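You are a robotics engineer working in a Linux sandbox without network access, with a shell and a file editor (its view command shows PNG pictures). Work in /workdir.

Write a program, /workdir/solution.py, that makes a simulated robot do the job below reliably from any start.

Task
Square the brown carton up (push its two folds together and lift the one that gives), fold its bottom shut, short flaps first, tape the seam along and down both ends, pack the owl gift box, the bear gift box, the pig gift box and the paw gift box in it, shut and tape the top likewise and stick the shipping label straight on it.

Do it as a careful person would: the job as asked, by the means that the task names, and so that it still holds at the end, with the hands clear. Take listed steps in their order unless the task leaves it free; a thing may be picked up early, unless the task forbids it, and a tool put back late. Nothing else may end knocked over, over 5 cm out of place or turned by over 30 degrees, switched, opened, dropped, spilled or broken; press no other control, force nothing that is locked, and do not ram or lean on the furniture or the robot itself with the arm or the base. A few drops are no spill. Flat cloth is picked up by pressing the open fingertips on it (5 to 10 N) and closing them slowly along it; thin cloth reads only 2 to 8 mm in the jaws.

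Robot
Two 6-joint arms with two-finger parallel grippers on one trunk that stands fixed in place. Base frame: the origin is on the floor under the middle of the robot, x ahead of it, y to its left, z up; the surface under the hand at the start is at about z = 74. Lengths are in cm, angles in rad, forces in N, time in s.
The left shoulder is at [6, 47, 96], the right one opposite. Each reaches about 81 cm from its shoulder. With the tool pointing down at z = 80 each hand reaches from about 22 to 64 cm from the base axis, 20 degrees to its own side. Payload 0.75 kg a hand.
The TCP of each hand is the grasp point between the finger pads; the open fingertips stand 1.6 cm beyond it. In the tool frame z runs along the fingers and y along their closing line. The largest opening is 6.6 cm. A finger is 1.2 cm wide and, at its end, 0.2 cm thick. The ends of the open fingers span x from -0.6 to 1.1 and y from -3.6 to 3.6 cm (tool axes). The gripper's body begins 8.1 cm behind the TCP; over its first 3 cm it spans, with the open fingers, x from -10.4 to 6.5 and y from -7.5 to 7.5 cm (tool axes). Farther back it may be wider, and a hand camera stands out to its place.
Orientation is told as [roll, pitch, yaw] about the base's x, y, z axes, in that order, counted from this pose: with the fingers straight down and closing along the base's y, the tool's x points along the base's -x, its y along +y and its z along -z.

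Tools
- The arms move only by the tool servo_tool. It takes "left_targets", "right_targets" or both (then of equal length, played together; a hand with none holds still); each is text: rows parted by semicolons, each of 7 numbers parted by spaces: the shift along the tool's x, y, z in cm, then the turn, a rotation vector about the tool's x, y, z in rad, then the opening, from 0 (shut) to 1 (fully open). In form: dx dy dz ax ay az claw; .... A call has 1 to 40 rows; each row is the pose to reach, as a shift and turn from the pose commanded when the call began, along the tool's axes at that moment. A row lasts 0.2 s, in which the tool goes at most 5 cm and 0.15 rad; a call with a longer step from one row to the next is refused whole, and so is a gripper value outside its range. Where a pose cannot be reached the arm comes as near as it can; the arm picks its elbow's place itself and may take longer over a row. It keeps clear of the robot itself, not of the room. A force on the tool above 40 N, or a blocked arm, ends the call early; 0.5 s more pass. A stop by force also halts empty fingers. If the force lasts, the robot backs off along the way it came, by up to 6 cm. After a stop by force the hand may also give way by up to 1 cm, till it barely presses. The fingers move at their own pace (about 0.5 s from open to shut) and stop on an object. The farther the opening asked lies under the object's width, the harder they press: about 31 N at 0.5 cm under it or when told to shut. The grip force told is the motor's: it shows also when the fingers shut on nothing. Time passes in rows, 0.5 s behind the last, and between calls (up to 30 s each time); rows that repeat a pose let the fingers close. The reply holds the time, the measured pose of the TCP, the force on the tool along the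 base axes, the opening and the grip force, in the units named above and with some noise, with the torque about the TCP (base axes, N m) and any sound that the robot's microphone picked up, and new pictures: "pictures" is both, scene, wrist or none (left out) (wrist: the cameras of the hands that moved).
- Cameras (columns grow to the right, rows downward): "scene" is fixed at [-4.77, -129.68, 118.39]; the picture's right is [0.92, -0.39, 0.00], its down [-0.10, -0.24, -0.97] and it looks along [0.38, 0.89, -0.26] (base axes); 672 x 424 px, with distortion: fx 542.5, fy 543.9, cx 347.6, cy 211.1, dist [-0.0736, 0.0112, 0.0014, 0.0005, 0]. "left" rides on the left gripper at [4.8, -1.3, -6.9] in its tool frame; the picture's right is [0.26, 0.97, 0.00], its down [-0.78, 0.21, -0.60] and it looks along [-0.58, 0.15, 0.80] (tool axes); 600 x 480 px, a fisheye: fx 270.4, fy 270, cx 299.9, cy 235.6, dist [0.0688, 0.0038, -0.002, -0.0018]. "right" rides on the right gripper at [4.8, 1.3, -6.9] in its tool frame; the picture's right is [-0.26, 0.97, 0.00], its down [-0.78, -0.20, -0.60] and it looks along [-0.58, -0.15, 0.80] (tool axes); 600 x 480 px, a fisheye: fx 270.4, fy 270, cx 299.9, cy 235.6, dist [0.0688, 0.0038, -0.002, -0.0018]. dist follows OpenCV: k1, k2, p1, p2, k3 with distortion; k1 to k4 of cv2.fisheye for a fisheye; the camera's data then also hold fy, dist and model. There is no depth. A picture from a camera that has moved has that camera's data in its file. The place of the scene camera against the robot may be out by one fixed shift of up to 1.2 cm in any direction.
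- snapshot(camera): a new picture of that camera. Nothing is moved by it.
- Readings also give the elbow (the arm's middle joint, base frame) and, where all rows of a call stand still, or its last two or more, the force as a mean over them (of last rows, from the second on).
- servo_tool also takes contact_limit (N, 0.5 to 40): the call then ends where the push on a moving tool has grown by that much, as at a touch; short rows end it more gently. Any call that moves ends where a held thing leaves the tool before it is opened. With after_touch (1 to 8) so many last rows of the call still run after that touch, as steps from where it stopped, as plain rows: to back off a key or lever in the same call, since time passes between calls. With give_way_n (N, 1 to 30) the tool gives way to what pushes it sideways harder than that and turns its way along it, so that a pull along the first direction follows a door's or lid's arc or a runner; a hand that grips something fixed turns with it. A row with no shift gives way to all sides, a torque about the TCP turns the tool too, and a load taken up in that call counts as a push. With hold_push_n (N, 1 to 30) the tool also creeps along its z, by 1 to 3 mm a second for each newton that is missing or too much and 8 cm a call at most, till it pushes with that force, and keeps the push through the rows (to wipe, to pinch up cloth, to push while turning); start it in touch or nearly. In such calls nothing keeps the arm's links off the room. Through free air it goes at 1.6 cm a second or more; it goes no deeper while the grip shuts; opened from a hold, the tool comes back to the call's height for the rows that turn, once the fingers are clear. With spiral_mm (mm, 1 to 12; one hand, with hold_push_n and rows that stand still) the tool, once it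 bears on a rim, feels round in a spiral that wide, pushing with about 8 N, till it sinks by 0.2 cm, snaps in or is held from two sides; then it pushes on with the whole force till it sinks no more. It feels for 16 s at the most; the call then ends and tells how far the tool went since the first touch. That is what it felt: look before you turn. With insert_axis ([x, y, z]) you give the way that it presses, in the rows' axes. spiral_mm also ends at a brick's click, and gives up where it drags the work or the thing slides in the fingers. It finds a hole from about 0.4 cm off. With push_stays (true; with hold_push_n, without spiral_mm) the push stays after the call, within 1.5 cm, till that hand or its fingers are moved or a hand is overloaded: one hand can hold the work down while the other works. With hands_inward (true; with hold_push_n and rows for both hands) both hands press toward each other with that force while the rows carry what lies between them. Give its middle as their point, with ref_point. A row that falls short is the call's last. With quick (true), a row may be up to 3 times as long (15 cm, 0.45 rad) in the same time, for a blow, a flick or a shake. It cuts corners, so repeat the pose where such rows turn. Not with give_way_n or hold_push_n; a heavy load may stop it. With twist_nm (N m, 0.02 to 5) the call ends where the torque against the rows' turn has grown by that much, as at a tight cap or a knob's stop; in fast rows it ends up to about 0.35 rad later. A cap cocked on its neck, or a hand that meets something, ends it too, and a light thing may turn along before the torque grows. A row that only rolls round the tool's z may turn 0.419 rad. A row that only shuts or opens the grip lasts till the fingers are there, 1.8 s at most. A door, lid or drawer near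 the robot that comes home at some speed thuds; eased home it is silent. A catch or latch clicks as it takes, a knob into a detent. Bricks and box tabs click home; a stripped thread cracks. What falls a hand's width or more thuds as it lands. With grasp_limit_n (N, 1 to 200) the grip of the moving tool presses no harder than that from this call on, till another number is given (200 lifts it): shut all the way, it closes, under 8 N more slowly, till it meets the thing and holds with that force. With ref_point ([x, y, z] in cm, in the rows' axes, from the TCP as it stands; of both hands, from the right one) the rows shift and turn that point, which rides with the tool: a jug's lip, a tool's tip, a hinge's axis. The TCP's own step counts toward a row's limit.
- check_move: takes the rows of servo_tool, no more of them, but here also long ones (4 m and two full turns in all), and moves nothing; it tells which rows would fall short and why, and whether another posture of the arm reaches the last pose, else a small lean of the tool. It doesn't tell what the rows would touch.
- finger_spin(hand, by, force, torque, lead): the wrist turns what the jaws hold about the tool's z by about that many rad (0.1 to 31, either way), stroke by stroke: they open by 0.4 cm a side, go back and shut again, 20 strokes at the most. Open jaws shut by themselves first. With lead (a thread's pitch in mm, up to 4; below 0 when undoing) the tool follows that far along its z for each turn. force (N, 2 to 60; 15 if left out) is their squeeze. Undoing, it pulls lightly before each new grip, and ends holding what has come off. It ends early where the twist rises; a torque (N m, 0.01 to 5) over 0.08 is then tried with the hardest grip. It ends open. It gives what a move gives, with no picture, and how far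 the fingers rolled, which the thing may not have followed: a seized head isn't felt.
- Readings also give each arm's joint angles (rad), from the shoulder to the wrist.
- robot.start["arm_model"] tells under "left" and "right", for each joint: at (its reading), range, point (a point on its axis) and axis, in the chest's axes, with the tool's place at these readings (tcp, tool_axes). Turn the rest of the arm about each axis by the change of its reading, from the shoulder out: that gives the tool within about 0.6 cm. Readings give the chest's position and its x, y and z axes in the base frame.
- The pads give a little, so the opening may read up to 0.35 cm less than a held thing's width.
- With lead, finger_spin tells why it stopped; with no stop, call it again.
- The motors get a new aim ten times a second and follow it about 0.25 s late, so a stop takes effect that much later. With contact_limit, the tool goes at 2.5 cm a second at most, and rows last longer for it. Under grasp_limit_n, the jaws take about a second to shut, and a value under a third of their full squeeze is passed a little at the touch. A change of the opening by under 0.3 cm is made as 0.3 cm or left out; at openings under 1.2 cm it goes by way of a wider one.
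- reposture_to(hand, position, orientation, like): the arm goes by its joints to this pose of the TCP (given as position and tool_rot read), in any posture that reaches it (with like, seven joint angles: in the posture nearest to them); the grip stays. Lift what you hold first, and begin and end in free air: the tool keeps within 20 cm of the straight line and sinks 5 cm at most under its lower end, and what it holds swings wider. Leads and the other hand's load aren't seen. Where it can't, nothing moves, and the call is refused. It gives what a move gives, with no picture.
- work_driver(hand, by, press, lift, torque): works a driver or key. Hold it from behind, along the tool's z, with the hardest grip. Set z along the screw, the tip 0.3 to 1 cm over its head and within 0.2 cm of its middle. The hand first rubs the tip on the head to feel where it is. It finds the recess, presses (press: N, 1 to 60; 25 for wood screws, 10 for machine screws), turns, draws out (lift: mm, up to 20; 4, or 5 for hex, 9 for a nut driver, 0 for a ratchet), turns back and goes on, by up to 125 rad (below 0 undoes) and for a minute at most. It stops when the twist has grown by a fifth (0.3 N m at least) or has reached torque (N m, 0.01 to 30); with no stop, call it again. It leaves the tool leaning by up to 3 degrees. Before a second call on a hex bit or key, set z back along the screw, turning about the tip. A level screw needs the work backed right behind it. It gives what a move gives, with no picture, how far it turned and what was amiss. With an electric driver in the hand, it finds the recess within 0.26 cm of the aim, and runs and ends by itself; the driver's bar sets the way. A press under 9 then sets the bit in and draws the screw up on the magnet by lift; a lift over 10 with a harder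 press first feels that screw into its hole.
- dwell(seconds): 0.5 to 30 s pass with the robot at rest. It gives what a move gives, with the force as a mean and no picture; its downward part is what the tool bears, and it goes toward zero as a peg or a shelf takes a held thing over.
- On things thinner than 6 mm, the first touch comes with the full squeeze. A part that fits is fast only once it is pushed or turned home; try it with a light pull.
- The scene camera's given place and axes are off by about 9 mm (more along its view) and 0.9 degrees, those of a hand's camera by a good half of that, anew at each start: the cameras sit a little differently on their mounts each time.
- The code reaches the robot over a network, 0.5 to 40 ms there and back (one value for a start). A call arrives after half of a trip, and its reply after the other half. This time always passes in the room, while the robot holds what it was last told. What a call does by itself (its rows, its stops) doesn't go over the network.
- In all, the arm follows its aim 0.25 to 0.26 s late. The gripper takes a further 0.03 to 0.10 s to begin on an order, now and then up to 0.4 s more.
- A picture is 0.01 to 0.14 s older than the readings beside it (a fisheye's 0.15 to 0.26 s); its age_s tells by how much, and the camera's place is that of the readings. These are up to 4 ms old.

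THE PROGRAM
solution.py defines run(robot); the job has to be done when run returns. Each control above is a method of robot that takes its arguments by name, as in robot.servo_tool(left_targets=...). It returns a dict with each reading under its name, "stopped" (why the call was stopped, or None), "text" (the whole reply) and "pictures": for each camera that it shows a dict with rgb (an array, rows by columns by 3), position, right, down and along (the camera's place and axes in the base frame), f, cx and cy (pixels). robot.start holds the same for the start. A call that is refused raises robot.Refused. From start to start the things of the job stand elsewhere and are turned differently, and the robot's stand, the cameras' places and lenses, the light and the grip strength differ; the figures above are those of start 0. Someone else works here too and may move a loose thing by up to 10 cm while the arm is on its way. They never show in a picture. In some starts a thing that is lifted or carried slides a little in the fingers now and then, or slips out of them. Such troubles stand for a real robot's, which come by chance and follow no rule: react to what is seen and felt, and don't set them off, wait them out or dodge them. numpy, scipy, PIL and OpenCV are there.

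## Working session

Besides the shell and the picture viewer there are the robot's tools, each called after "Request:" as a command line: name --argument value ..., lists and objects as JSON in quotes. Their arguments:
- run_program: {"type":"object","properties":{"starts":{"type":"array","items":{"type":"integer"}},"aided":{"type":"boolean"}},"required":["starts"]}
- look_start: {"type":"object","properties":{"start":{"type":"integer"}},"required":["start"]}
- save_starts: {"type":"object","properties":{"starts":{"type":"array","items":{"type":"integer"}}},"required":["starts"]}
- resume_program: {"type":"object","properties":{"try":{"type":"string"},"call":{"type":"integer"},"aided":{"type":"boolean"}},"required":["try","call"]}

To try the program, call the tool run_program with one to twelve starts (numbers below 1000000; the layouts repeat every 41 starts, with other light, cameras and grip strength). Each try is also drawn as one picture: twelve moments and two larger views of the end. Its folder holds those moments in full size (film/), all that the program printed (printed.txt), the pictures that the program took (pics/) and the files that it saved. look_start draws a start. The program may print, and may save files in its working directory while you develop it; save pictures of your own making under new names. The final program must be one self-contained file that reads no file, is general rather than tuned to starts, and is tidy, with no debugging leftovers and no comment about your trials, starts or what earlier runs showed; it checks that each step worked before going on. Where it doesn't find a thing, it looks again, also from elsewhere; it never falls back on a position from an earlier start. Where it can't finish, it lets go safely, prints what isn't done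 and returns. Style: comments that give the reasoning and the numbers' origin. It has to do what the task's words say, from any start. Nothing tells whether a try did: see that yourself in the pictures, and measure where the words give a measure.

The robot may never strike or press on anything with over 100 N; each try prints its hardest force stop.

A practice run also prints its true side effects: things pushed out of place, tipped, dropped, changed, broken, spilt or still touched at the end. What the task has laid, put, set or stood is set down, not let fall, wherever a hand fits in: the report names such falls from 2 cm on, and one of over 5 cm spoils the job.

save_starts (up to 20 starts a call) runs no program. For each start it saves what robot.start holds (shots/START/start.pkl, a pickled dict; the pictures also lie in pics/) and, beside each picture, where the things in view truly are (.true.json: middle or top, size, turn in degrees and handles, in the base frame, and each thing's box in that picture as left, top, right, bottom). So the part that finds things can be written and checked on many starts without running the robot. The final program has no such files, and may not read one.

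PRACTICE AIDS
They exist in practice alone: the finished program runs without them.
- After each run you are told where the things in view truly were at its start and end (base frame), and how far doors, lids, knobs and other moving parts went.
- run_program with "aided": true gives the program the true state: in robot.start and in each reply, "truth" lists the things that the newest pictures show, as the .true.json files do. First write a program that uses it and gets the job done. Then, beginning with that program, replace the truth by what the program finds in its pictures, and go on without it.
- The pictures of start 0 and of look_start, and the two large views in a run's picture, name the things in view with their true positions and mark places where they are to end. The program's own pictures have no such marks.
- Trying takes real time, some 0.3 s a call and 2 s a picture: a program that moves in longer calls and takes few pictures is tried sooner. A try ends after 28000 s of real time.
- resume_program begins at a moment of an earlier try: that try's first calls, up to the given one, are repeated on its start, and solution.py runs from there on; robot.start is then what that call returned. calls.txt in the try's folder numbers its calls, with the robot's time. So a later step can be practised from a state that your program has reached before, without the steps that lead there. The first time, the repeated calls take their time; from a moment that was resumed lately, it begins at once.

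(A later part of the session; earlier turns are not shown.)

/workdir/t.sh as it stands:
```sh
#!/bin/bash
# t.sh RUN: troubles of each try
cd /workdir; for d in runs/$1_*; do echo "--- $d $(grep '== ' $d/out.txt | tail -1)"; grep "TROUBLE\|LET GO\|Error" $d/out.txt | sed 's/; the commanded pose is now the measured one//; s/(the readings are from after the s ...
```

Request:
run_program --starts '[8,10,14,15,16,19,20,21]' --aided true

```text
start 8: the program ran to its end; ended at 1598 s after 737 calls; force stops 0; side effects: none; picture: runs/102_start8/film.png
truly, at the start (base frame, cm): brown carton middle [44.3, -10.8, 74.2], turned -95.0 degrees; owl gift box middle [41.6, 24.2, 76.1], turned 133.0 degrees; brown carton inside top [39.9, -10.4, 82.3], turned -95.0 degrees; bear gift box middle [30.2, 13.1, 75.6], turned 39.0 degrees; pig gift box middle [41.3, 10.2, 75.7], turned -43.0 degrees; paw gift box middle [26.9, 3.4, 75.4], turned 172.0 degrees; shipping label middle [54.5, 17.5, 81.5], turned -101.0 degrees; brown carton left bottom flap middle [35.9, -7.0, 74.8], turned to 0.0 degrees (shut 90.0, open 0.0); brown carton front bottom flap middle [35.2, -10.0, 74.2], turned to 0.0 degrees (shut 90.0, open 0.0); brown carton left wall middle [44.6, -7.8, 74.8], turned to 2.0 degrees (shut 90.0, open 0.0); brown carton back bottom flap middle [33.9, -25.9, 75.1], turned to 0.0 degrees (shut 90.0, open 0.0); brown carton back wall middle [43.0, -26.7, 75.1], turned to 178.0 degrees (shut 90.0, open 0.0); brown carton right bottom flap middle [34.0, -29.0, 74.5], turned to -0.0 degrees (shut 90.0, open 0.0); brown carton left top flap middle [53.3, -8.5, 74.8], turned to 0.0 degrees (shut 90.0, open 0.0); brown carton front top flap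 middle [53.4, -11.5, 74.2], turned to 0.0 degrees (shut 90.0, open 0.0); label feeder middle [57.0, 17.0, 77.7], turned -101.0 degrees
truly, at the end (base frame, cm): brown carton middle [32.3, -15.7, 79.2], turned 142.0 degrees; shipping label middle [39.5, -6.3, 84.4], turned -127.0 degrees; little owl middle [31.5, 51.0, 75.9], turned -90.0 degrees; brown carton front top flap middle [34.8, -12.5, 84.2], turned to 90.9 degrees (shut 90.0, open 0.0); picket fence middle [39.5, 52.5, 75.9], turned -90.0 degrees; brown carton left top flap middle [43.0, -13.6, 83.2], turned to 100.8 degrees (shut 90.0, open 0.0); picket fence middle [47.0, 51.0, 75.9], turned -90.0 degrees; red tape gun middle [44.8, -55.5, 76.9], turned 3.0 degrees; brown carton left wall middle [46.1, -16.1, 79.2], turned to 90.1 degrees (shut 90.0, open 0.0); brown carton back top flap middle [39.8, -6.0, 84.2], turned to 90.9 degrees (shut 90.0, open 0.0); brown carton right top flap middle [31.6, -4.9, 83.2], turned to 100.1 degrees (shut 90.0, open 0.0); cottage roof middle [51.0, 65.5, 78.3], turned -90.0 degrees
truly, parts that move: brown carton left bottom flap turns from 90 (shut) to 0 (open) degrees: 0 at the start, 0 to 158.3 on the way, 93.3 at the end; brown carton front bottom flap turns from 90 (shut) to 0 (open) degrees: 0 at the start, -46.4 to 90.8 on the way, 90.2 at the end; brown carton left wall turns from 90 (shut) to 0 (open) degrees: 2 at the start, 2 to 135 on the way, 90.1 at the end; brown carton back bottom flap turns from 90 (shut) to 0 (open) degrees: 0 at the start, -34.1 to 90.8 on the way, 90.4 at the end; brown carton back wall turns from 90 (shut) to 0 (open) degrees: 178 at the start, 45 to 178 on the way, 89.9 at the end; brown carton right bottom flap turns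 from 90 (shut) to 0 (open) degrees: -0 at the start, -0 to 152.7 on the way, 91 at the end; brown carton left top flap turns from 90 (shut) to 0 (open) degrees: 0 at the start, -43.7 to 157.8 on the way, 100.8 at the end; brown carton front top flap turns from 90 (shut) to 0 (open) degrees: 0 at the start, -76.8 to 91 on the way, 90.9 at the end
Could not make room: the pig is not where it seemed to be
Could not tape the top: the tape has not stuck all along
Done.

start 10: the program ran to its end; ended at 1563 s after 739 calls; force stops 1, the hardest at 40 N; side effects: none; picture: runs/102_start10/film.png
truly, at the start (base frame, cm): brown carton middle [41.5, -13.0, 74.2], turned -90.0 degrees; owl gift box middle [29.3, 5.0, 76.1], turned 2.0 degrees; brown carton inside top [37.0, -13.0, 82.3], turned -90.0 degrees; bear gift box middle [32.2, 15.9, 75.6], turned 68.0 degrees; pig gift box middle [30.9, 27.3, 75.7], turned 110.0 degrees; paw gift box middle [41.6, 4.5, 75.4], turned -83.0 degrees; shipping label middle [53.5, 11.5, 81.5], turned -90.0 degrees; brown carton left bottom flap middle [32.8, -10.0, 74.8], turned to 0.0 degrees (shut 90.0, open 0.0); brown carton front bottom flap middle [32.4, -13.0, 74.2], turned to 0.0 degrees (shut 90.0, open 0.0); brown carton left wall middle [41.5, -10.0, 74.8], turned to 2.0 degrees (shut 90.0, open 0.0); brown carton back bottom flap middle [32.4, -29.0, 75.1], turned to 0.0 degrees (shut 90.0, open 0.0); brown carton left top flap middle [50.2, -10.0, 74.8], turned to 0.0 degrees (shut 90.0, open 0.0); brown carton front top flap middle [50.6, -13.0, 74.2], turned to 0.0 degrees (shut 90.0, open 0.0); brown carton back wall middle [41.5, -29.0, 75.1], turned to 178.0 degrees (shut 90.0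, open 0.0); brown carton right bottom flap middle [32.8, -32.0, 74.5], turned to -0.0 degrees (shut 90.0, open 0.0); label feeder middle [56.1, 11.5, 77.7], turned -90.0 degrees
truly, at the end (base frame, cm): brown carton middle [32.4, -16.3, 79.2], turned 144.0 degrees; shipping label middle [38.8, -7.0, 84.5], turned -127.0 degrees; little owl middle [31.5, 51.0, 75.9], turned -90.0 degrees; brown carton front top flap middle [34.8, -13.0, 84.3], turned to 90.4 degrees (shut 90.0, open 0.0); brown carton left top flap middle [42.7, -13.9, 83.5], turned to 95.3 degrees (shut 90.0, open 0.0); picket fence middle [39.5, 52.5, 75.9], turned -90.0 degrees; picket fence middle [47.0, 51.0, 75.9], turned -90.0 degrees; brown carton left wall middle [46.0, -16.2, 79.2], turned to 88.0 degrees (shut 90.0, open 0.0); red tape gun middle [45.8, -56.3, 76.9], turned 13.0 degrees; brown carton back top flap middle [39.2, -6.1, 84.3], turned to 90.5 degrees (shut 90.0, open 0.0); brown carton right top flap middle [31.3, -5.2, 83.4], turned to 97.1 degrees (shut 90.0, open 0.0); cottage roof middle [51.0, 65.5, 78.3], turned -90.0 degrees
truly, parts that move: brown carton left bottom flap turns from 90 (shut) to 0 (open) degrees: 0 at the start, 0 to 159.5 on the way, 89.8 at the end; brown carton front bottom flap turns from 90 (shut) to 0 (open) degrees: 0 at the start, -49.5 to 90.5 on the way, 90.1 at the end; brown carton left wall turns from 90 (shut) to 0 (open) degrees: 2 at the start, 2 to 135 on the way, 88 at the end; brown carton back bottom flap turns from 90 (shut) to 0 (open) degrees: 0 at the start, -34.2 to 90.4 on the way, 90.1 at the end; brown carton left top flap turns from 90 (shut) to 0 (open) degrees: 0 at the start, -44.5 to 156.3 on the way, 95.3 at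 the end; brown carton front top flap turns from 90 (shut) to 0 (open) degrees: 0 at the start, -76.2 to 90.5 on the way, 90.4 at the end; brown carton back wall turns from 90 (shut) to 0 (open) degrees: 178 at the start, 45 to 178 on the way, 92 at the end; brown carton right bottom flap turns from 90 (shut) to 0 (open) degrees: -0 at the start, -0.1 to 152.5 on the way, 89.8 at the end
Could not make room: stopped in row 1 (left hand): the held thing left the tool; the commanded pose is now the measured one
Could not square the carton up: stopped in row 13 (left hand): the force on the tool passed its limit at 40 N (the readings are from after the stop); the commanded pose is now the measured one
Could not tape the top: stopped in row 5 (right hand): the held thing left the tool; the commanded pose is now the measured one
Done.

start 14: the program ran to its end; ended at 1601 s after 732 calls; force stops 0; side effects: none; picture: runs/102_start14/film.png
truly, at the start (base frame, cm): brown carton middle [41.5, -18.0, 74.2], turned -90.0 degrees; owl gift box middle [42.4, 16.2, 76.1], turned -176.0 degrees; brown carton inside top [37.0, -18.0, 82.3], turned -90.0 degrees; bear gift box middle [30.8, -2.0, 75.6], turned -24.0 degrees; pig gift box middle [40.9, 6.4, 75.7], turned 92.0 degrees; paw gift box middle [45.2, -1.5, 75.4], turned 167.0 degrees; shipping label middle [53.5, 6.5, 81.5], turned -90.0 degrees; brown carton left bottom flap middle [32.8, -15.0, 74.8], turned to 0.0 degrees (shut 90.0, open 0.0); brown carton front bottom flap middle [32.4, -18.0, 74.2], turned to 0.0 degrees (shut 90.0, open 0.0); brown carton left wall middle [41.5, -15.0, 74.8], turned to 2.0 degrees (shut 90.0, open 0.0); brown carton back bottom flap middle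 [32.4, -34.0, 75.1], turned to 0.0 degrees (shut 90.0, open 0.0); brown carton back wall middle [41.5, -34.0, 75.1], turned to 178.0 degrees (shut 90.0, open 0.0); brown carton left top flap middle [50.2, -15.0, 74.8], turned to 0.0 degrees (shut 90.0, open 0.0); brown carton front top flap middle [50.6, -18.0, 74.2], turned to 0.0 degrees (shut 90.0, open 0.0); brown carton right bottom flap middle [32.7, -37.0, 74.5], turned to -0.0 degrees (shut 90.0, open 0.0); brown carton back top flap middle [50.6, -34.0, 75.1], turned to 0.0 degrees (shut 90.0, open 0.0)
truly, at the end (base frame, cm): brown carton middle [31.0, -16.7, 79.2], turned 143.0 degrees; shipping label middle [38.2, -7.3, 84.4], turned -127.0 degrees; little owl middle [31.5, 46.0, 75.9], turned -90.0 degrees; brown carton front top flap middle [33.5, -13.5, 84.3], turned to 90.7 degrees (shut 90.0, open 0.0); brown carton back top flap middle [38.5, -6.9, 84.2], turned to 90.8 degrees (shut 90.0, open 0.0); brown carton right top flap middle [30.3, -5.9, 83.3], turned to 98.3 degrees (shut 90.0, open 0.0); red tape gun middle [45.5, -60.8, 76.9], turned 12.0 degrees; cottage roof middle [51.0, 60.5, 78.3], turned -90.0 degrees
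truly, parts that move: brown carton left bottom flap turns from 90 (shut) to 0 (open) degrees: 0 at the start, -0.7 to 159.8 on the way, 94 at the end; brown carton front bottom flap turns from 90 (shut) to 0 (open) degrees: 0 at the start, -50 to 90.9 on the way, 90.2 at the end; brown carton left wall turns from 90 (shut) to 0 (open) degrees: 2 at the start, 2 to 135 on the way, 89.9 at the end; brown carton back bottom flap turns from 90 (shut) to 0 (open) degrees: 0 at the start, -34.1 to 90.9 on the way, 90.4 at the end; brown carton back wall turns from 90 (shut) to 0 (open) degrees: 178 at the start, 45 to 178 on the way, 90.1 at the end; brown carton left top flap turns from 90 (shut) to 0 (open) degrees: 0 at the start, -45.1 to 157.1 on the way, 98.2 at the end; brown carton front top flap turns from 90 (shut) to 0 (open) degrees: 0 at the start, -78.3 to 90.9 on the way, 90.7 at the end; brown carton right bottom flap turns from 90 (shut) to 0 (open) degrees: -0 at the start, -0.2 to 152.1 on the way, 92.3 at the end
Could not square the carton up: the fingertips slipped over the fold
Done.

start 15: the program ran to its end; ended at 1743 s after 785 calls; force stops 1, the hardest at 40 N; side effects: none; picture: runs/102_start15/film.png
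truly, at the start (base frame, cm): brown carton middle [46.5, -13.0, 74.2], turned -90.0 degrees; owl gift box middle [47.3, 23.8, 76.1], turned 1.0 degrees; brown carton inside top [42.0, -13.0, 82.3], turned -90.0 degrees; bear gift box middle [35.6, 27.5, 75.6], turned -23.0 degrees; pig gift box middle [50.2, 6.4, 75.7], turned -76.0 degrees; paw gift box middle [35.2, 7.8, 75.4], turned 81.0 degrees; shipping label middle [58.5, 11.5, 81.5], turned -90.0 degrees; brown carton left bottom flap middle [37.8, -10.0, 74.8], turned to 0.0 degrees (shut 90.0, open 0.0); brown carton front bottom flap middle [37.4, -13.0, 74.2], turned to 0.0 degrees (shut 90.0, open 0.0); brown carton back bottom flap middle [37.4, -29.0, 75.1], turned to 0.0 degrees (shut 90.0, open 0.0); brown carton left wall middle [46.5, -10.0, 74.8], turned to 2.0 degrees (shut 90.0, open 0.0); brown carton right bottom flap middle [37.7, -32.0, 74.5], turned to -0.0 degrees (shut 90.0, open 0.0); label feeder middle [61.1, 11.5, 77.7], turned -90.0 degrees; brown carton back wall middle [46.5, -29.0, 75.1], turned to 178.0 degrees (shut 90.0, open 0.0); brown carton right wall middle [46.5, -32.0, 74.5], turned to 2.0 degrees (shut 90.0, open 0.0); brown carton left top flap middle [55.2, -10.0, 74.8], turned to 0.0 degrees (shut 90.0, open 0.0)
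truly, at the end (base frame, cm): brown carton middle [32.0, -16.6, 79.2], turned 144.0 degrees; shipping label middle [38.9, -6.9, 84.5], turned -125.0 degrees; brown carton front top flap middle [34.4, -13.3, 84.3], turned to 90.6 degrees (shut 90.0, open 0.0); little owl middle [36.5, 51.0, 75.9], turned -90.0 degrees; brown carton left top flap middle [42.6, -14.2, 83.4], turned to 96.9 degrees (shut 90.0, open 0.0); brown carton left wall middle [45.9, -16.7, 79.2], turned to 90.3 degrees (shut 90.0, open 0.0); brown carton back top flap middle [39.3, -6.8, 84.3], turned to 90.7 degrees (shut 90.0, open 0.0); brown carton right top flap middle [31.1, -5.8, 83.5], turned to 96.5 degrees (shut 90.0, open 0.0); picket fence middle [52.0, 51.0, 75.9], turned -90.0 degrees; red tape gun middle [51.0, -55.4, 76.9], turned 10.0 degrees
truly, parts that move: brown carton left bottom flap turns from 90 (shut) to 0 (open) degrees: 0 at the start, -35.8 to 159.4 on the way, 93.6 at the end; brown carton front bottom flap turns from 90 (shut) to 0 (open) degrees: 0 at the start, -43.4 to 90.7 on the way, 90.2 at the end; brown carton back bottom flap turns from 90 (shut) to 0 (open) degrees: 0 at the start, -36.9 to 90.8 on the way, 90.2 at the end; brown carton left wall turns from 90 (shut) to 0 (open) degrees: 2 at the start, 2 to 135 on the way, 90.3 at the end; brown carton right bottom flap turns from 90 (shut) to 0 (open) degrees: -0 at the start, -0 to 155.7 on the way, 91.7 at the end; brown carton back wall turns from 90 (shut) to 0 (open) degrees: 178 at the start, 45 to 178 on the way, 89.7 at the end; brown carton right wall turns from 90 (shut) to 0 (open) degrees: 2 at the start, 2 to 135 on the way, 90.3 at the end; brown carton left top flap turns from 90 (shut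) to 0 (open) degrees: 0 at the start, -45.7 to 155.5 on the way, 96.9 at the end
Could not make room: stopped in row 8 (left hand): the held thing left the tool; the commanded pose is now the measured one
Could not fold the short bottom flaps: stopped in row 26 (left hand): the force on the tool passed its limit at 40 N (the readings are from after the stop); the commanded pose is now the measured one
Could not fold the short bottom flaps: a flap is jammed
Done.

start 16: the program ran to its end; ended at 206 s after 105 calls; force stops 0; side effects: none; picture: runs/102_start16/film.png
truly, at the start (base frame, cm): brown carton middle [40.6, -7.4, 74.2], turned -103.0 degrees; owl gift box middle [35.8, 28.1, 76.1], turned -113.0 degrees; brown carton inside top [36.3, -6.4, 82.3], turned -103.0 degrees; bear gift box middle [26.8, 28.5, 75.6], turned -78.0 degrees; pig gift box middle [41.0, 12.7, 75.7], turned -110.0 degrees; paw gift box middle [31.7, 13.2, 75.4], turned -90.0 degrees; shipping label middle [48.9, 24.8, 81.5], turned -59.0 degrees; label feeder middle [51.1, 26.2, 77.7], turned -59.0 degrees; brown carton left bottom flap middle [32.8, -2.5, 74.8], turned to 0.0 degrees (shut 90.0, open 0.0); brown carton front bottom flap middle [31.7, -5.4, 74.2], turned to 0.0 degrees (shut 90.0, open 0.0); brown carton back bottom flap middle [28.1, -20.9, 75.1], turned to 0.0 degrees (shut 90.0, open 0.0); brown carton left wall middle [41.3, -4.5, 74.8], turned to 2.0 degrees (shut 90.0, open 0.0); brown carton right bottom flap middle [27.8, -23.9, 74.5], turned to -0.0 degrees (shut 90.0, open 0.0); brown carton back wall middle [37.0, -23.0, 75.1], turned to 178.0 degrees (shut 90.0, open 0.0); brown carton right wall middle [36.3, -26.0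, 74.5], turned to 2.0 degrees (shut 90.0, open 0.0); brown carton left top flap middle [49.8, -6.5, 74.8], turned to 0.0 degrees (shut 90.0, open 0.0)
truly, at the end (base frame, cm): owl gift box middle [35.8, 28.1, 76.1], turned -113.0 degrees; brown carton inside top [36.3, -6.4, 82.3], turned -103.0 degrees; bear gift box middle [26.8, 28.5, 75.6], turned -78.0 degrees; pig gift box middle [41.0, 12.7, 75.7], turned -110.0 degrees; paw gift box middle [44.3, 41.6, 75.4], turned -59.0 degrees; shipping label middle [48.9, 24.8, 81.5], turned -59.0 degrees; brown carton right wall middle [36.3, -26.0, 74.5], turned to 2.0 degrees (shut 90.0, open 0.0); brown carton right bottom flap middle [27.8, -23.9, 74.5], turned to -0.0 degrees (shut 90.0, open 0.0); brown carton back wall middle [37.0, -23.0, 75.1], turned to 178.0 degrees (shut 90.0, open 0.0); brown carton back bottom flap middle [28.1, -20.9, 75.1], turned to 0.0 degrees (shut 90.0, open 0.0); brown carton right top flap middle [44.8, -27.9, 74.5], turned to -0.0 degrees (shut 90.0, open 0.0); label feeder middle [51.1, 26.2, 77.7], turned -59.0 degrees; brown carton back top flap middle [45.9, -25.1, 75.1], turned to 0.0 degrees (shut 90.0, open 0.0); red tape gun middle [50.6, -44.0, 76.9], turned 6.0 degrees; little owl middle [31.5, 61.0, 75.9], turned -90.0 degrees; picket fence middle [39.5, 62.5, 75.9], turned -90.0 degrees
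truly, parts that move: brown carton left bottom flap turns from 90 (shut) to 0 (open) degrees: 0 at the start, 0 to 0 on the way, 0 at the end; brown carton front bottom flap turns from 90 (shut) to 0 (open) degrees: 0 at the start, 0 to 0 on the way, 0 at the end; brown carton back bottom flap turns from 90 (shut) to 0 (open) degrees: 0 at the start, 0 to 0 on the way, 0 at the end; brown carton left wall turns from 90 (shut) to 0 (open) degrees: 2 at the start, 2 to 2 on the way, 2 at the end; brown carton right bottom flap turns from 90 (shut) to 0 (open) degrees: -0 at the start, -0 to -0 on the way, -0 at the end; brown carton back wall turns from 90 (shut) to 0 (open) degrees: 178 at the start, 178 to 178 on the way, 178 at the end; brown carton right wall turns from 90 (shut) to 0 (open) degrees: 2 at the start, 2 to 2 on the way, 2 at the end; brown carton left top flap turns from 90 (shut) to 0 (open) degrees: 0 at the start, 0 to 0 on the way, 0 at the end
Could not make room: there is no room for the hands at the pig
Could not make room: there is no room for the hands at the pig
Could not make room: there is no room for the hands at the pig
Could not make room: there is no room for the hands at the pig
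Could not make room: there is no room for the hands at the pig
Could not make room: there is no room for the hands at the pig
Not done: make room; square the carton up; stand it up; fold the short bottom flaps; fold the long bottom flaps; tape the bottom; turn it over; open its top; pack the owl gift box; pack the pig gift box; pack the paw gift box; pack the bear gift box; fold the short top flaps; fold the long top flaps; tape the top; take the label; lay the label on; press the label down; put the gun back

start 19: the program ran to its end; ended at 2101 s after 948 calls; force stops 0; side effects: none; picture: runs/102_start19/film.png
truly, at the start (base frame, cm): owl gift box middle [40.8, 17.5, 76.1], turned -82.0 degrees; brown carton inside top [42.0, -13.0, 82.3], turned -90.0 degrees; bear gift box middle [39.4, 27.8, 75.6], turned -79.0 degrees; pig gift box middle [49.0, 7.4, 75.7], turned 56.0 degrees; paw gift box middle [36.1, 7.4, 75.4], turned 85.0 degrees; shipping label middle [58.5, 11.5, 81.5], turned -90.0 degrees; brown carton left bottom flap middle [37.8, -10.0, 74.8], turned to 0.0 degrees (shut 90.0, open 0.0); brown carton front bottom flap middle [37.4, -13.0, 74.2], turned to 0.0 degrees (shut 90.0, open 0.0); brown carton left wall middle [46.5, -10.0, 74.8], turned to 2.0 degrees (shut 90.0, open 0.0); brown carton back bottom flap middle [37.4, -29.0, 75.1], turned to 0.0 degrees (shut 90.0, open 0.0); brown carton right bottom flap middle [37.8, -32.0, 74.5], turned to -0.0 degrees (shut 90.0, open 0.0); brown carton back wall middle [46.5, -29.0, 75.1], turned to 178.0 degrees (shut 90.0, open 0.0); label feeder middle [61.1, 11.5, 77.7], turned -90.0 degrees; brown carton left top flap middle [55.2, -10.0, 74.8], turned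 to 0.0 degrees (shut 90.0, open 0.0); brown carton right wall middle [46.5, -32.0, 74.5], turned to 2.0 degrees (shut 90.0, open 0.0); brown carton front top flap middle [55.6, -13.0, 74.2], turned to 0.0 degrees (shut 90.0, open 0.0)
truly, at the end (base frame, cm): brown carton middle [32.5, -16.4, 79.2], turned 143.0 degrees; shipping label middle [39.5, -6.7, 84.5], turned -127.0 degrees; brown carton front top flap middle [35.0, -13.1, 84.3], turned to 90.4 degrees (shut 90.0, open 0.0); little owl middle [36.5, 51.0, 75.9], turned -90.0 degrees; brown carton left top flap middle [42.9, -14.1, 83.5], turned to 95.5 degrees (shut 90.0, open 0.0); picket fence middle [44.5, 52.5, 75.9], turned -90.0 degrees; brown carton left wall middle [46.2, -16.5, 79.2], turned to 87.9 degrees (shut 90.0, open 0.0); brown carton back top flap middle [39.5, -6.3, 84.3], turned to 90.5 degrees (shut 90.0, open 0.0); picket fence middle [52.0, 51.0, 75.9], turned -90.0 degrees; brown carton right top flap middle [31.7, -5.3, 83.4], turned to 97.8 degrees (shut 90.0, open 0.0); red tape gun middle [54.3, -56.9, 76.9], turned 15.0 degrees
truly, parts that move: brown carton left bottom flap turns from 90 (shut) to 0 (open) degrees: 0 at the start, 0 to 151.8 on the way, 89.7 at the end; brown carton front bottom flap turns from 90 (shut) to 0 (open) degrees: 0 at the start, -50.2 to 90.4 on the way, 90 at the end; brown carton left wall turns from 90 (shut) to 0 (open) degrees: 2 at the start, 2 to 135 on the way, 87.9 at the end; brown carton back bottom flap turns from 90 (shut) to 0 (open) degrees: 0 at the start, -36.1 to 90.4 on the way, 90 at the end; brown carton right bottom flap turns from 90 (shut) to 0 (open) degrees: -0 at the start, -0 to 147.4 on the way, 89.8 at the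 end; brown carton back wall turns from 90 (shut) to 0 (open) degrees: 178 at the start, 45 to 178 on the way, 92.1 at the end; brown carton left top flap turns from 90 (shut) to 0 (open) degrees: 0 at the start, -46.6 to 156.6 on the way, 95.5 at the end; brown carton right wall turns from 90 (shut) to 0 (open) degrees: 2 at the start, 2 to 135 on the way, 87.9 at the end
Could not tape the bottom: stopped in row 5 (right hand): the held thing left the tool; the commanded pose is now the measured one
Could not tape the bottom: the tape has not stuck all along
Could not tape the bottom: the carton is not seen
Could not tape the bottom: the carton is not seen
Could not tape the top: stopped in row 5 (right hand): the held thing left the tool; the commanded pose is now the measured one
Could not tape the top: the tape has not stuck all along
Done.

start 20: the program ran to its end; ended at 1454 s after 680 calls; force stops 0; side effects: none; picture: runs/102_start20/film.png
truly, at the start (base frame, cm): brown carton middle [41.5, -13.0, 74.2], turned -90.0 degrees; owl gift box middle [47.9, 23.3, 76.1], turned 175.0 degrees; brown carton inside top [37.0, -13.0, 82.3], turned -90.0 degrees; bear gift box middle [35.7, 25.4, 75.6], turned -128.0 degrees; pig gift box middle [41.5, 5.7, 75.7], turned -113.0 degrees; paw gift box middle [28.4, 2.5, 75.4], turned 163.0 degrees; shipping label middle [53.5, 11.5, 81.5], turned -90.0 degrees; brown carton left bottom flap middle [32.8, -10.0, 74.8], turned to 0.0 degrees (shut 90.0, open 0.0); brown carton front bottom flap middle [32.4, -13.0, 74.2], turned to 0.0 degrees (shut 90.0, open 0.0); label feeder middle [56.1, 11.5, 77.7], turned -90.0 degrees; brown carton back bottom flap middle [32.4, -29.0,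 75.1], turned to 0.0 degrees (shut 90.0, open 0.0); brown carton left wall middle [41.5, -10.0, 74.8], turned to 2.0 degrees (shut 90.0, open 0.0); brown carton back wall middle [41.5, -29.0, 75.1], turned to 178.0 degrees (shut 90.0, open 0.0); brown carton right bottom flap middle [32.8, -32.0, 74.5], turned to -0.0 degrees (shut 90.0, open 0.0); brown carton right wall middle [41.5, -32.0, 74.5], turned to 2.0 degrees (shut 90.0, open 0.0); brown carton left top flap middle [50.2, -10.0, 74.8], turned to 0.0 degrees (shut 90.0, open 0.0)
truly, at the end (base frame, cm): brown carton middle [31.6, -15.6, 79.2], turned 144.0 degrees; shipping label middle [38.6, -5.9, 84.5], turned -126.0 degrees; little owl middle [31.5, 51.0, 75.9], turned -90.0 degrees; brown carton front top flap middle [34.0, -12.3, 84.3], turned to 90.6 degrees (shut 90.0, open 0.0); picket fence middle [39.5, 52.5, 75.9], turned -90.0 degrees; brown carton left top flap middle [42.0, -13.1, 83.4], turned to 97.6 degrees (shut 90.0, open 0.0); picket fence middle [47.0, 51.0, 75.9], turned -90.0 degrees; brown carton left wall middle [45.3, -15.4, 79.2], turned to 88.9 degrees (shut 90.0, open 0.0); red tape gun middle [45.9, -55.9, 76.9], turned 12.0 degrees; brown carton back top flap middle [38.5, -5.5, 84.3], turned to 90.6 degrees (shut 90.0, open 0.0); brown carton right top flap middle [30.5, -4.7, 83.4], turned to 97.2 degrees (shut 90.0, open 0.0)
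truly, parts that move: brown carton left bottom flap turns from 90 (shut) to 0 (open) degrees: 0 at the start, 0 to 158.6 on the way, 93.3 at the end; brown carton front bottom flap turns from 90 (shut) to 0 (open) degrees: 0 at the start, -45 to 90.6 on the way, 90.1 at the end; brown carton back bottom flap turns from 90 (shut) to 0 (open) degrees: 0 at the start, -36.3 to 90.8 on the way, 90.3 at the end; brown carton left wall turns from 90 (shut) to 0 (open) degrees: 2 at the start, 2 to 135 on the way, 88.9 at the end; brown carton back wall turns from 90 (shut) to 0 (open) degrees: 178 at the start, 45 to 178 on the way, 91.1 at the end; brown carton right bottom flap turns from 90 (shut) to 0 (open) degrees: -0 at the start, -0 to 150.6 on the way, 89.9 at the end; brown carton right wall turns from 90 (shut) to 0 (open) degrees: 2 at the start, 2 to 135 on the way, 88.9 at the end; brown carton left top flap turns from 90 (shut) to 0 (open) degrees: 0 at the start, -42.6 to 156.9 on the way, 97.6 at the end
Could not make room: the owl box is not under the hand
Done.

start 21: the program ran to its end; ended at 1429 s after 642 calls; force stops 0; side effects: none; picture: runs/102_start21/film.png
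truly, at the start (base frame, cm): brown carton middle [40.0, -17.4, 74.2], turned -105.0 degrees; owl gift box middle [43.8, 25.7, 76.1], turned -100.0 degrees; brown carton inside top [35.7, -16.2, 82.3], turned -105.0 degrees; bear gift box middle [32.0, 29.6, 75.6], turned 27.0 degrees; pig gift box middle [32.7, 3.3, 75.7], turned 71.0 degrees; paw gift box middle [36.4, 13.3, 75.4], turned 35.0 degrees; shipping label middle [56.2, 14.4, 81.5], turned -80.0 degrees; brown carton left bottom flap middle [32.3, -12.2, 74.8], turned to 0.0 degrees (shut 90.0, open 0.0); brown carton front bottom flap middle [31.2, -15.0, 74.2], turned to 0.0 degrees (shut 90.0, open 0.0); brown carton left wall middle [40.8, -14.5, 74.8], turned to 2.0 degrees (shut 90.0, open 0.0); brown carton back bottom flap middle [26.9, -30.4, 75.1], turned to 0.0 degrees (shut 90.0, open 0.0); brown carton left top flap middle [49.2, -16.8, 74.8], turned to 0.0 degrees (shut 90.0, open 0.0); brown carton back wall middle [35.8, -32.8, 75.1], turned to 178.0 degrees (shut 90.0, open 0.0); brown carton front top flap middle [48.8, -19.8, 74.2], turned to 0.0 degrees (shut 90.0, open 0.0); brown carton back top flap middle [44.6, -35.2, 75.1], turned to 0.0 degrees (shut 90.0, open 0.0); label feeder middle [58.8, 14.9, 77.7], turned -80.0 degrees
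truly, at the end (base frame, cm): brown carton middle [31.5, -16.1, 79.2], turned 142.0 degrees; shipping label middle [38.6, -6.6, 84.5], turned -127.0 degrees; little owl middle [31.5, 51.0, 75.9], turned -90.0 degrees; brown carton front top flap middle [34.0, -12.8, 84.3], turned to 90.4 degrees (shut 90.0, open 0.0); picket fence middle [39.5, 52.5, 75.9], turned -90.0 degrees; picket fence middle [47.0, 51.0, 75.9], turned -90.0 degrees; red tape gun middle [49.1, -54.0, 76.9], turned 26.0 degrees; brown carton back top flap middle [38.6, -6.0, 84.3], turned to 90.5 degrees (shut 90.0, open 0.0); brown carton right top flap middle [30.8, -5.0, 83.4], turned to 96.8 degrees (shut 90.0, open 0.0); cottage roof middle [51.0, 65.5, 78.3], turned -90.0 degrees
truly, parts that move: brown carton left bottom flap turns from 90 (shut) to 0 (open) degrees: 0 at the start, 0 to 151.7 on the way, 89.7 at the end; brown carton front bottom flap turns from 90 (shut) to 0 (open) degrees: 0 at the start, -52.3 to 90.4 on the way, 90 at the end; brown carton left wall turns from 90 (shut) to 0 (open) degrees: 2 at the start, 2 to 135 on the way, 88 at the end; brown carton back bottom flap turns from 90 (shut) to 0 (open) degrees: 0 at the start, -32 to 90.4 on the way, 90.1 at the end; brown carton left top flap turns from 90 (shut) to 0 (open) degrees: 0 at the start, -41.6 to 157.2 on the way, 95.9 at the end; brown carton back wall turns from 90 (shut) to 0 (open) degrees: 178 at the start, 45 to 178 on the way, 92 at the end; brown carton front top flap turns from 90 (shut) to 0 (open) degrees: 0 at the start, -80 to 90.5 on the way, 90.4 at the end; brown carton back top flap turns from 90 (shut) to 0 (open) degrees: 0 at the start, -79.7 to 90.5 on the way, 90.5 at the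 end
Done.
```

```bash
cd /workdir && ./t.sh 102
```

```text
--- runs/102_start10  1556 == 20 put the gun back
  216 stopped in row 1 (left hand) the held thing left the tool < make_room park_gift travel glide move send
  321 stopped in row 13 (left hand) the force on the tool passed its limit at 40 N  < square_up raise_walls squeeze_along move send
 1314 stopped in row 5 (right hand) the held thing left the tool < tape take_gun move send
--- runs/102_start14  1594 == 20 put the gun back
  320 the fingertips slipped over the fold < square_up raise_walls
--- runs/102_start15  1735 == 20 put the gun back
  190 stopped in row 8 (left hand) the held thing left the tool < make_room take_gift move send
  510 stopped in row 26 (left hand) the force on the tool passed its limit at 40 N  < fold_short bend move send
  593 a flap is jammed < fold_short bend
--- runs/102_start16   201 == 2 make room
  183 there is no room for the hands at the pig < make_room take_gift approach approach reach
  189 there is no room for the hands at the pig < make_room take_gift approach approach reach
  195 there is no room for the hands at the pig < make_room take_gift approach approach reach
  197 there is no room for the hands at the pig < make_room take_gift approach approach reach
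  199 there is no room for the hands at the pig < make_room take_gift approach approach reach
  201 there is no room for the hands at the pig < make_room take_gift approach approach reach
--- runs/102_start19  2093 == 20 put the gun back
  704 stopped in row 5 (right hand) the held thing left the tool < tape travel glide move send
  884 the tape has not stuck all along < 
  946 the carton is not seen < tape
  994 the carton is not seen < tape
 1676 stopped in row 5 (right hand) the held thing left the tool < tape take_gun move send
 1804 the tape has not stuck all along < 
--- runs/102_start20  1449 == 20 put the gun back
  159 the owl box is not under the hand < make_room take_gift
--- runs/102_start21  1420 == 20 put the gun back
--- runs/102_start8  1594 == 20 put the gun back
  156 the pig is not where it seemed to be < make_room take_gift
 1323 the tape has not stuck all along < 
```

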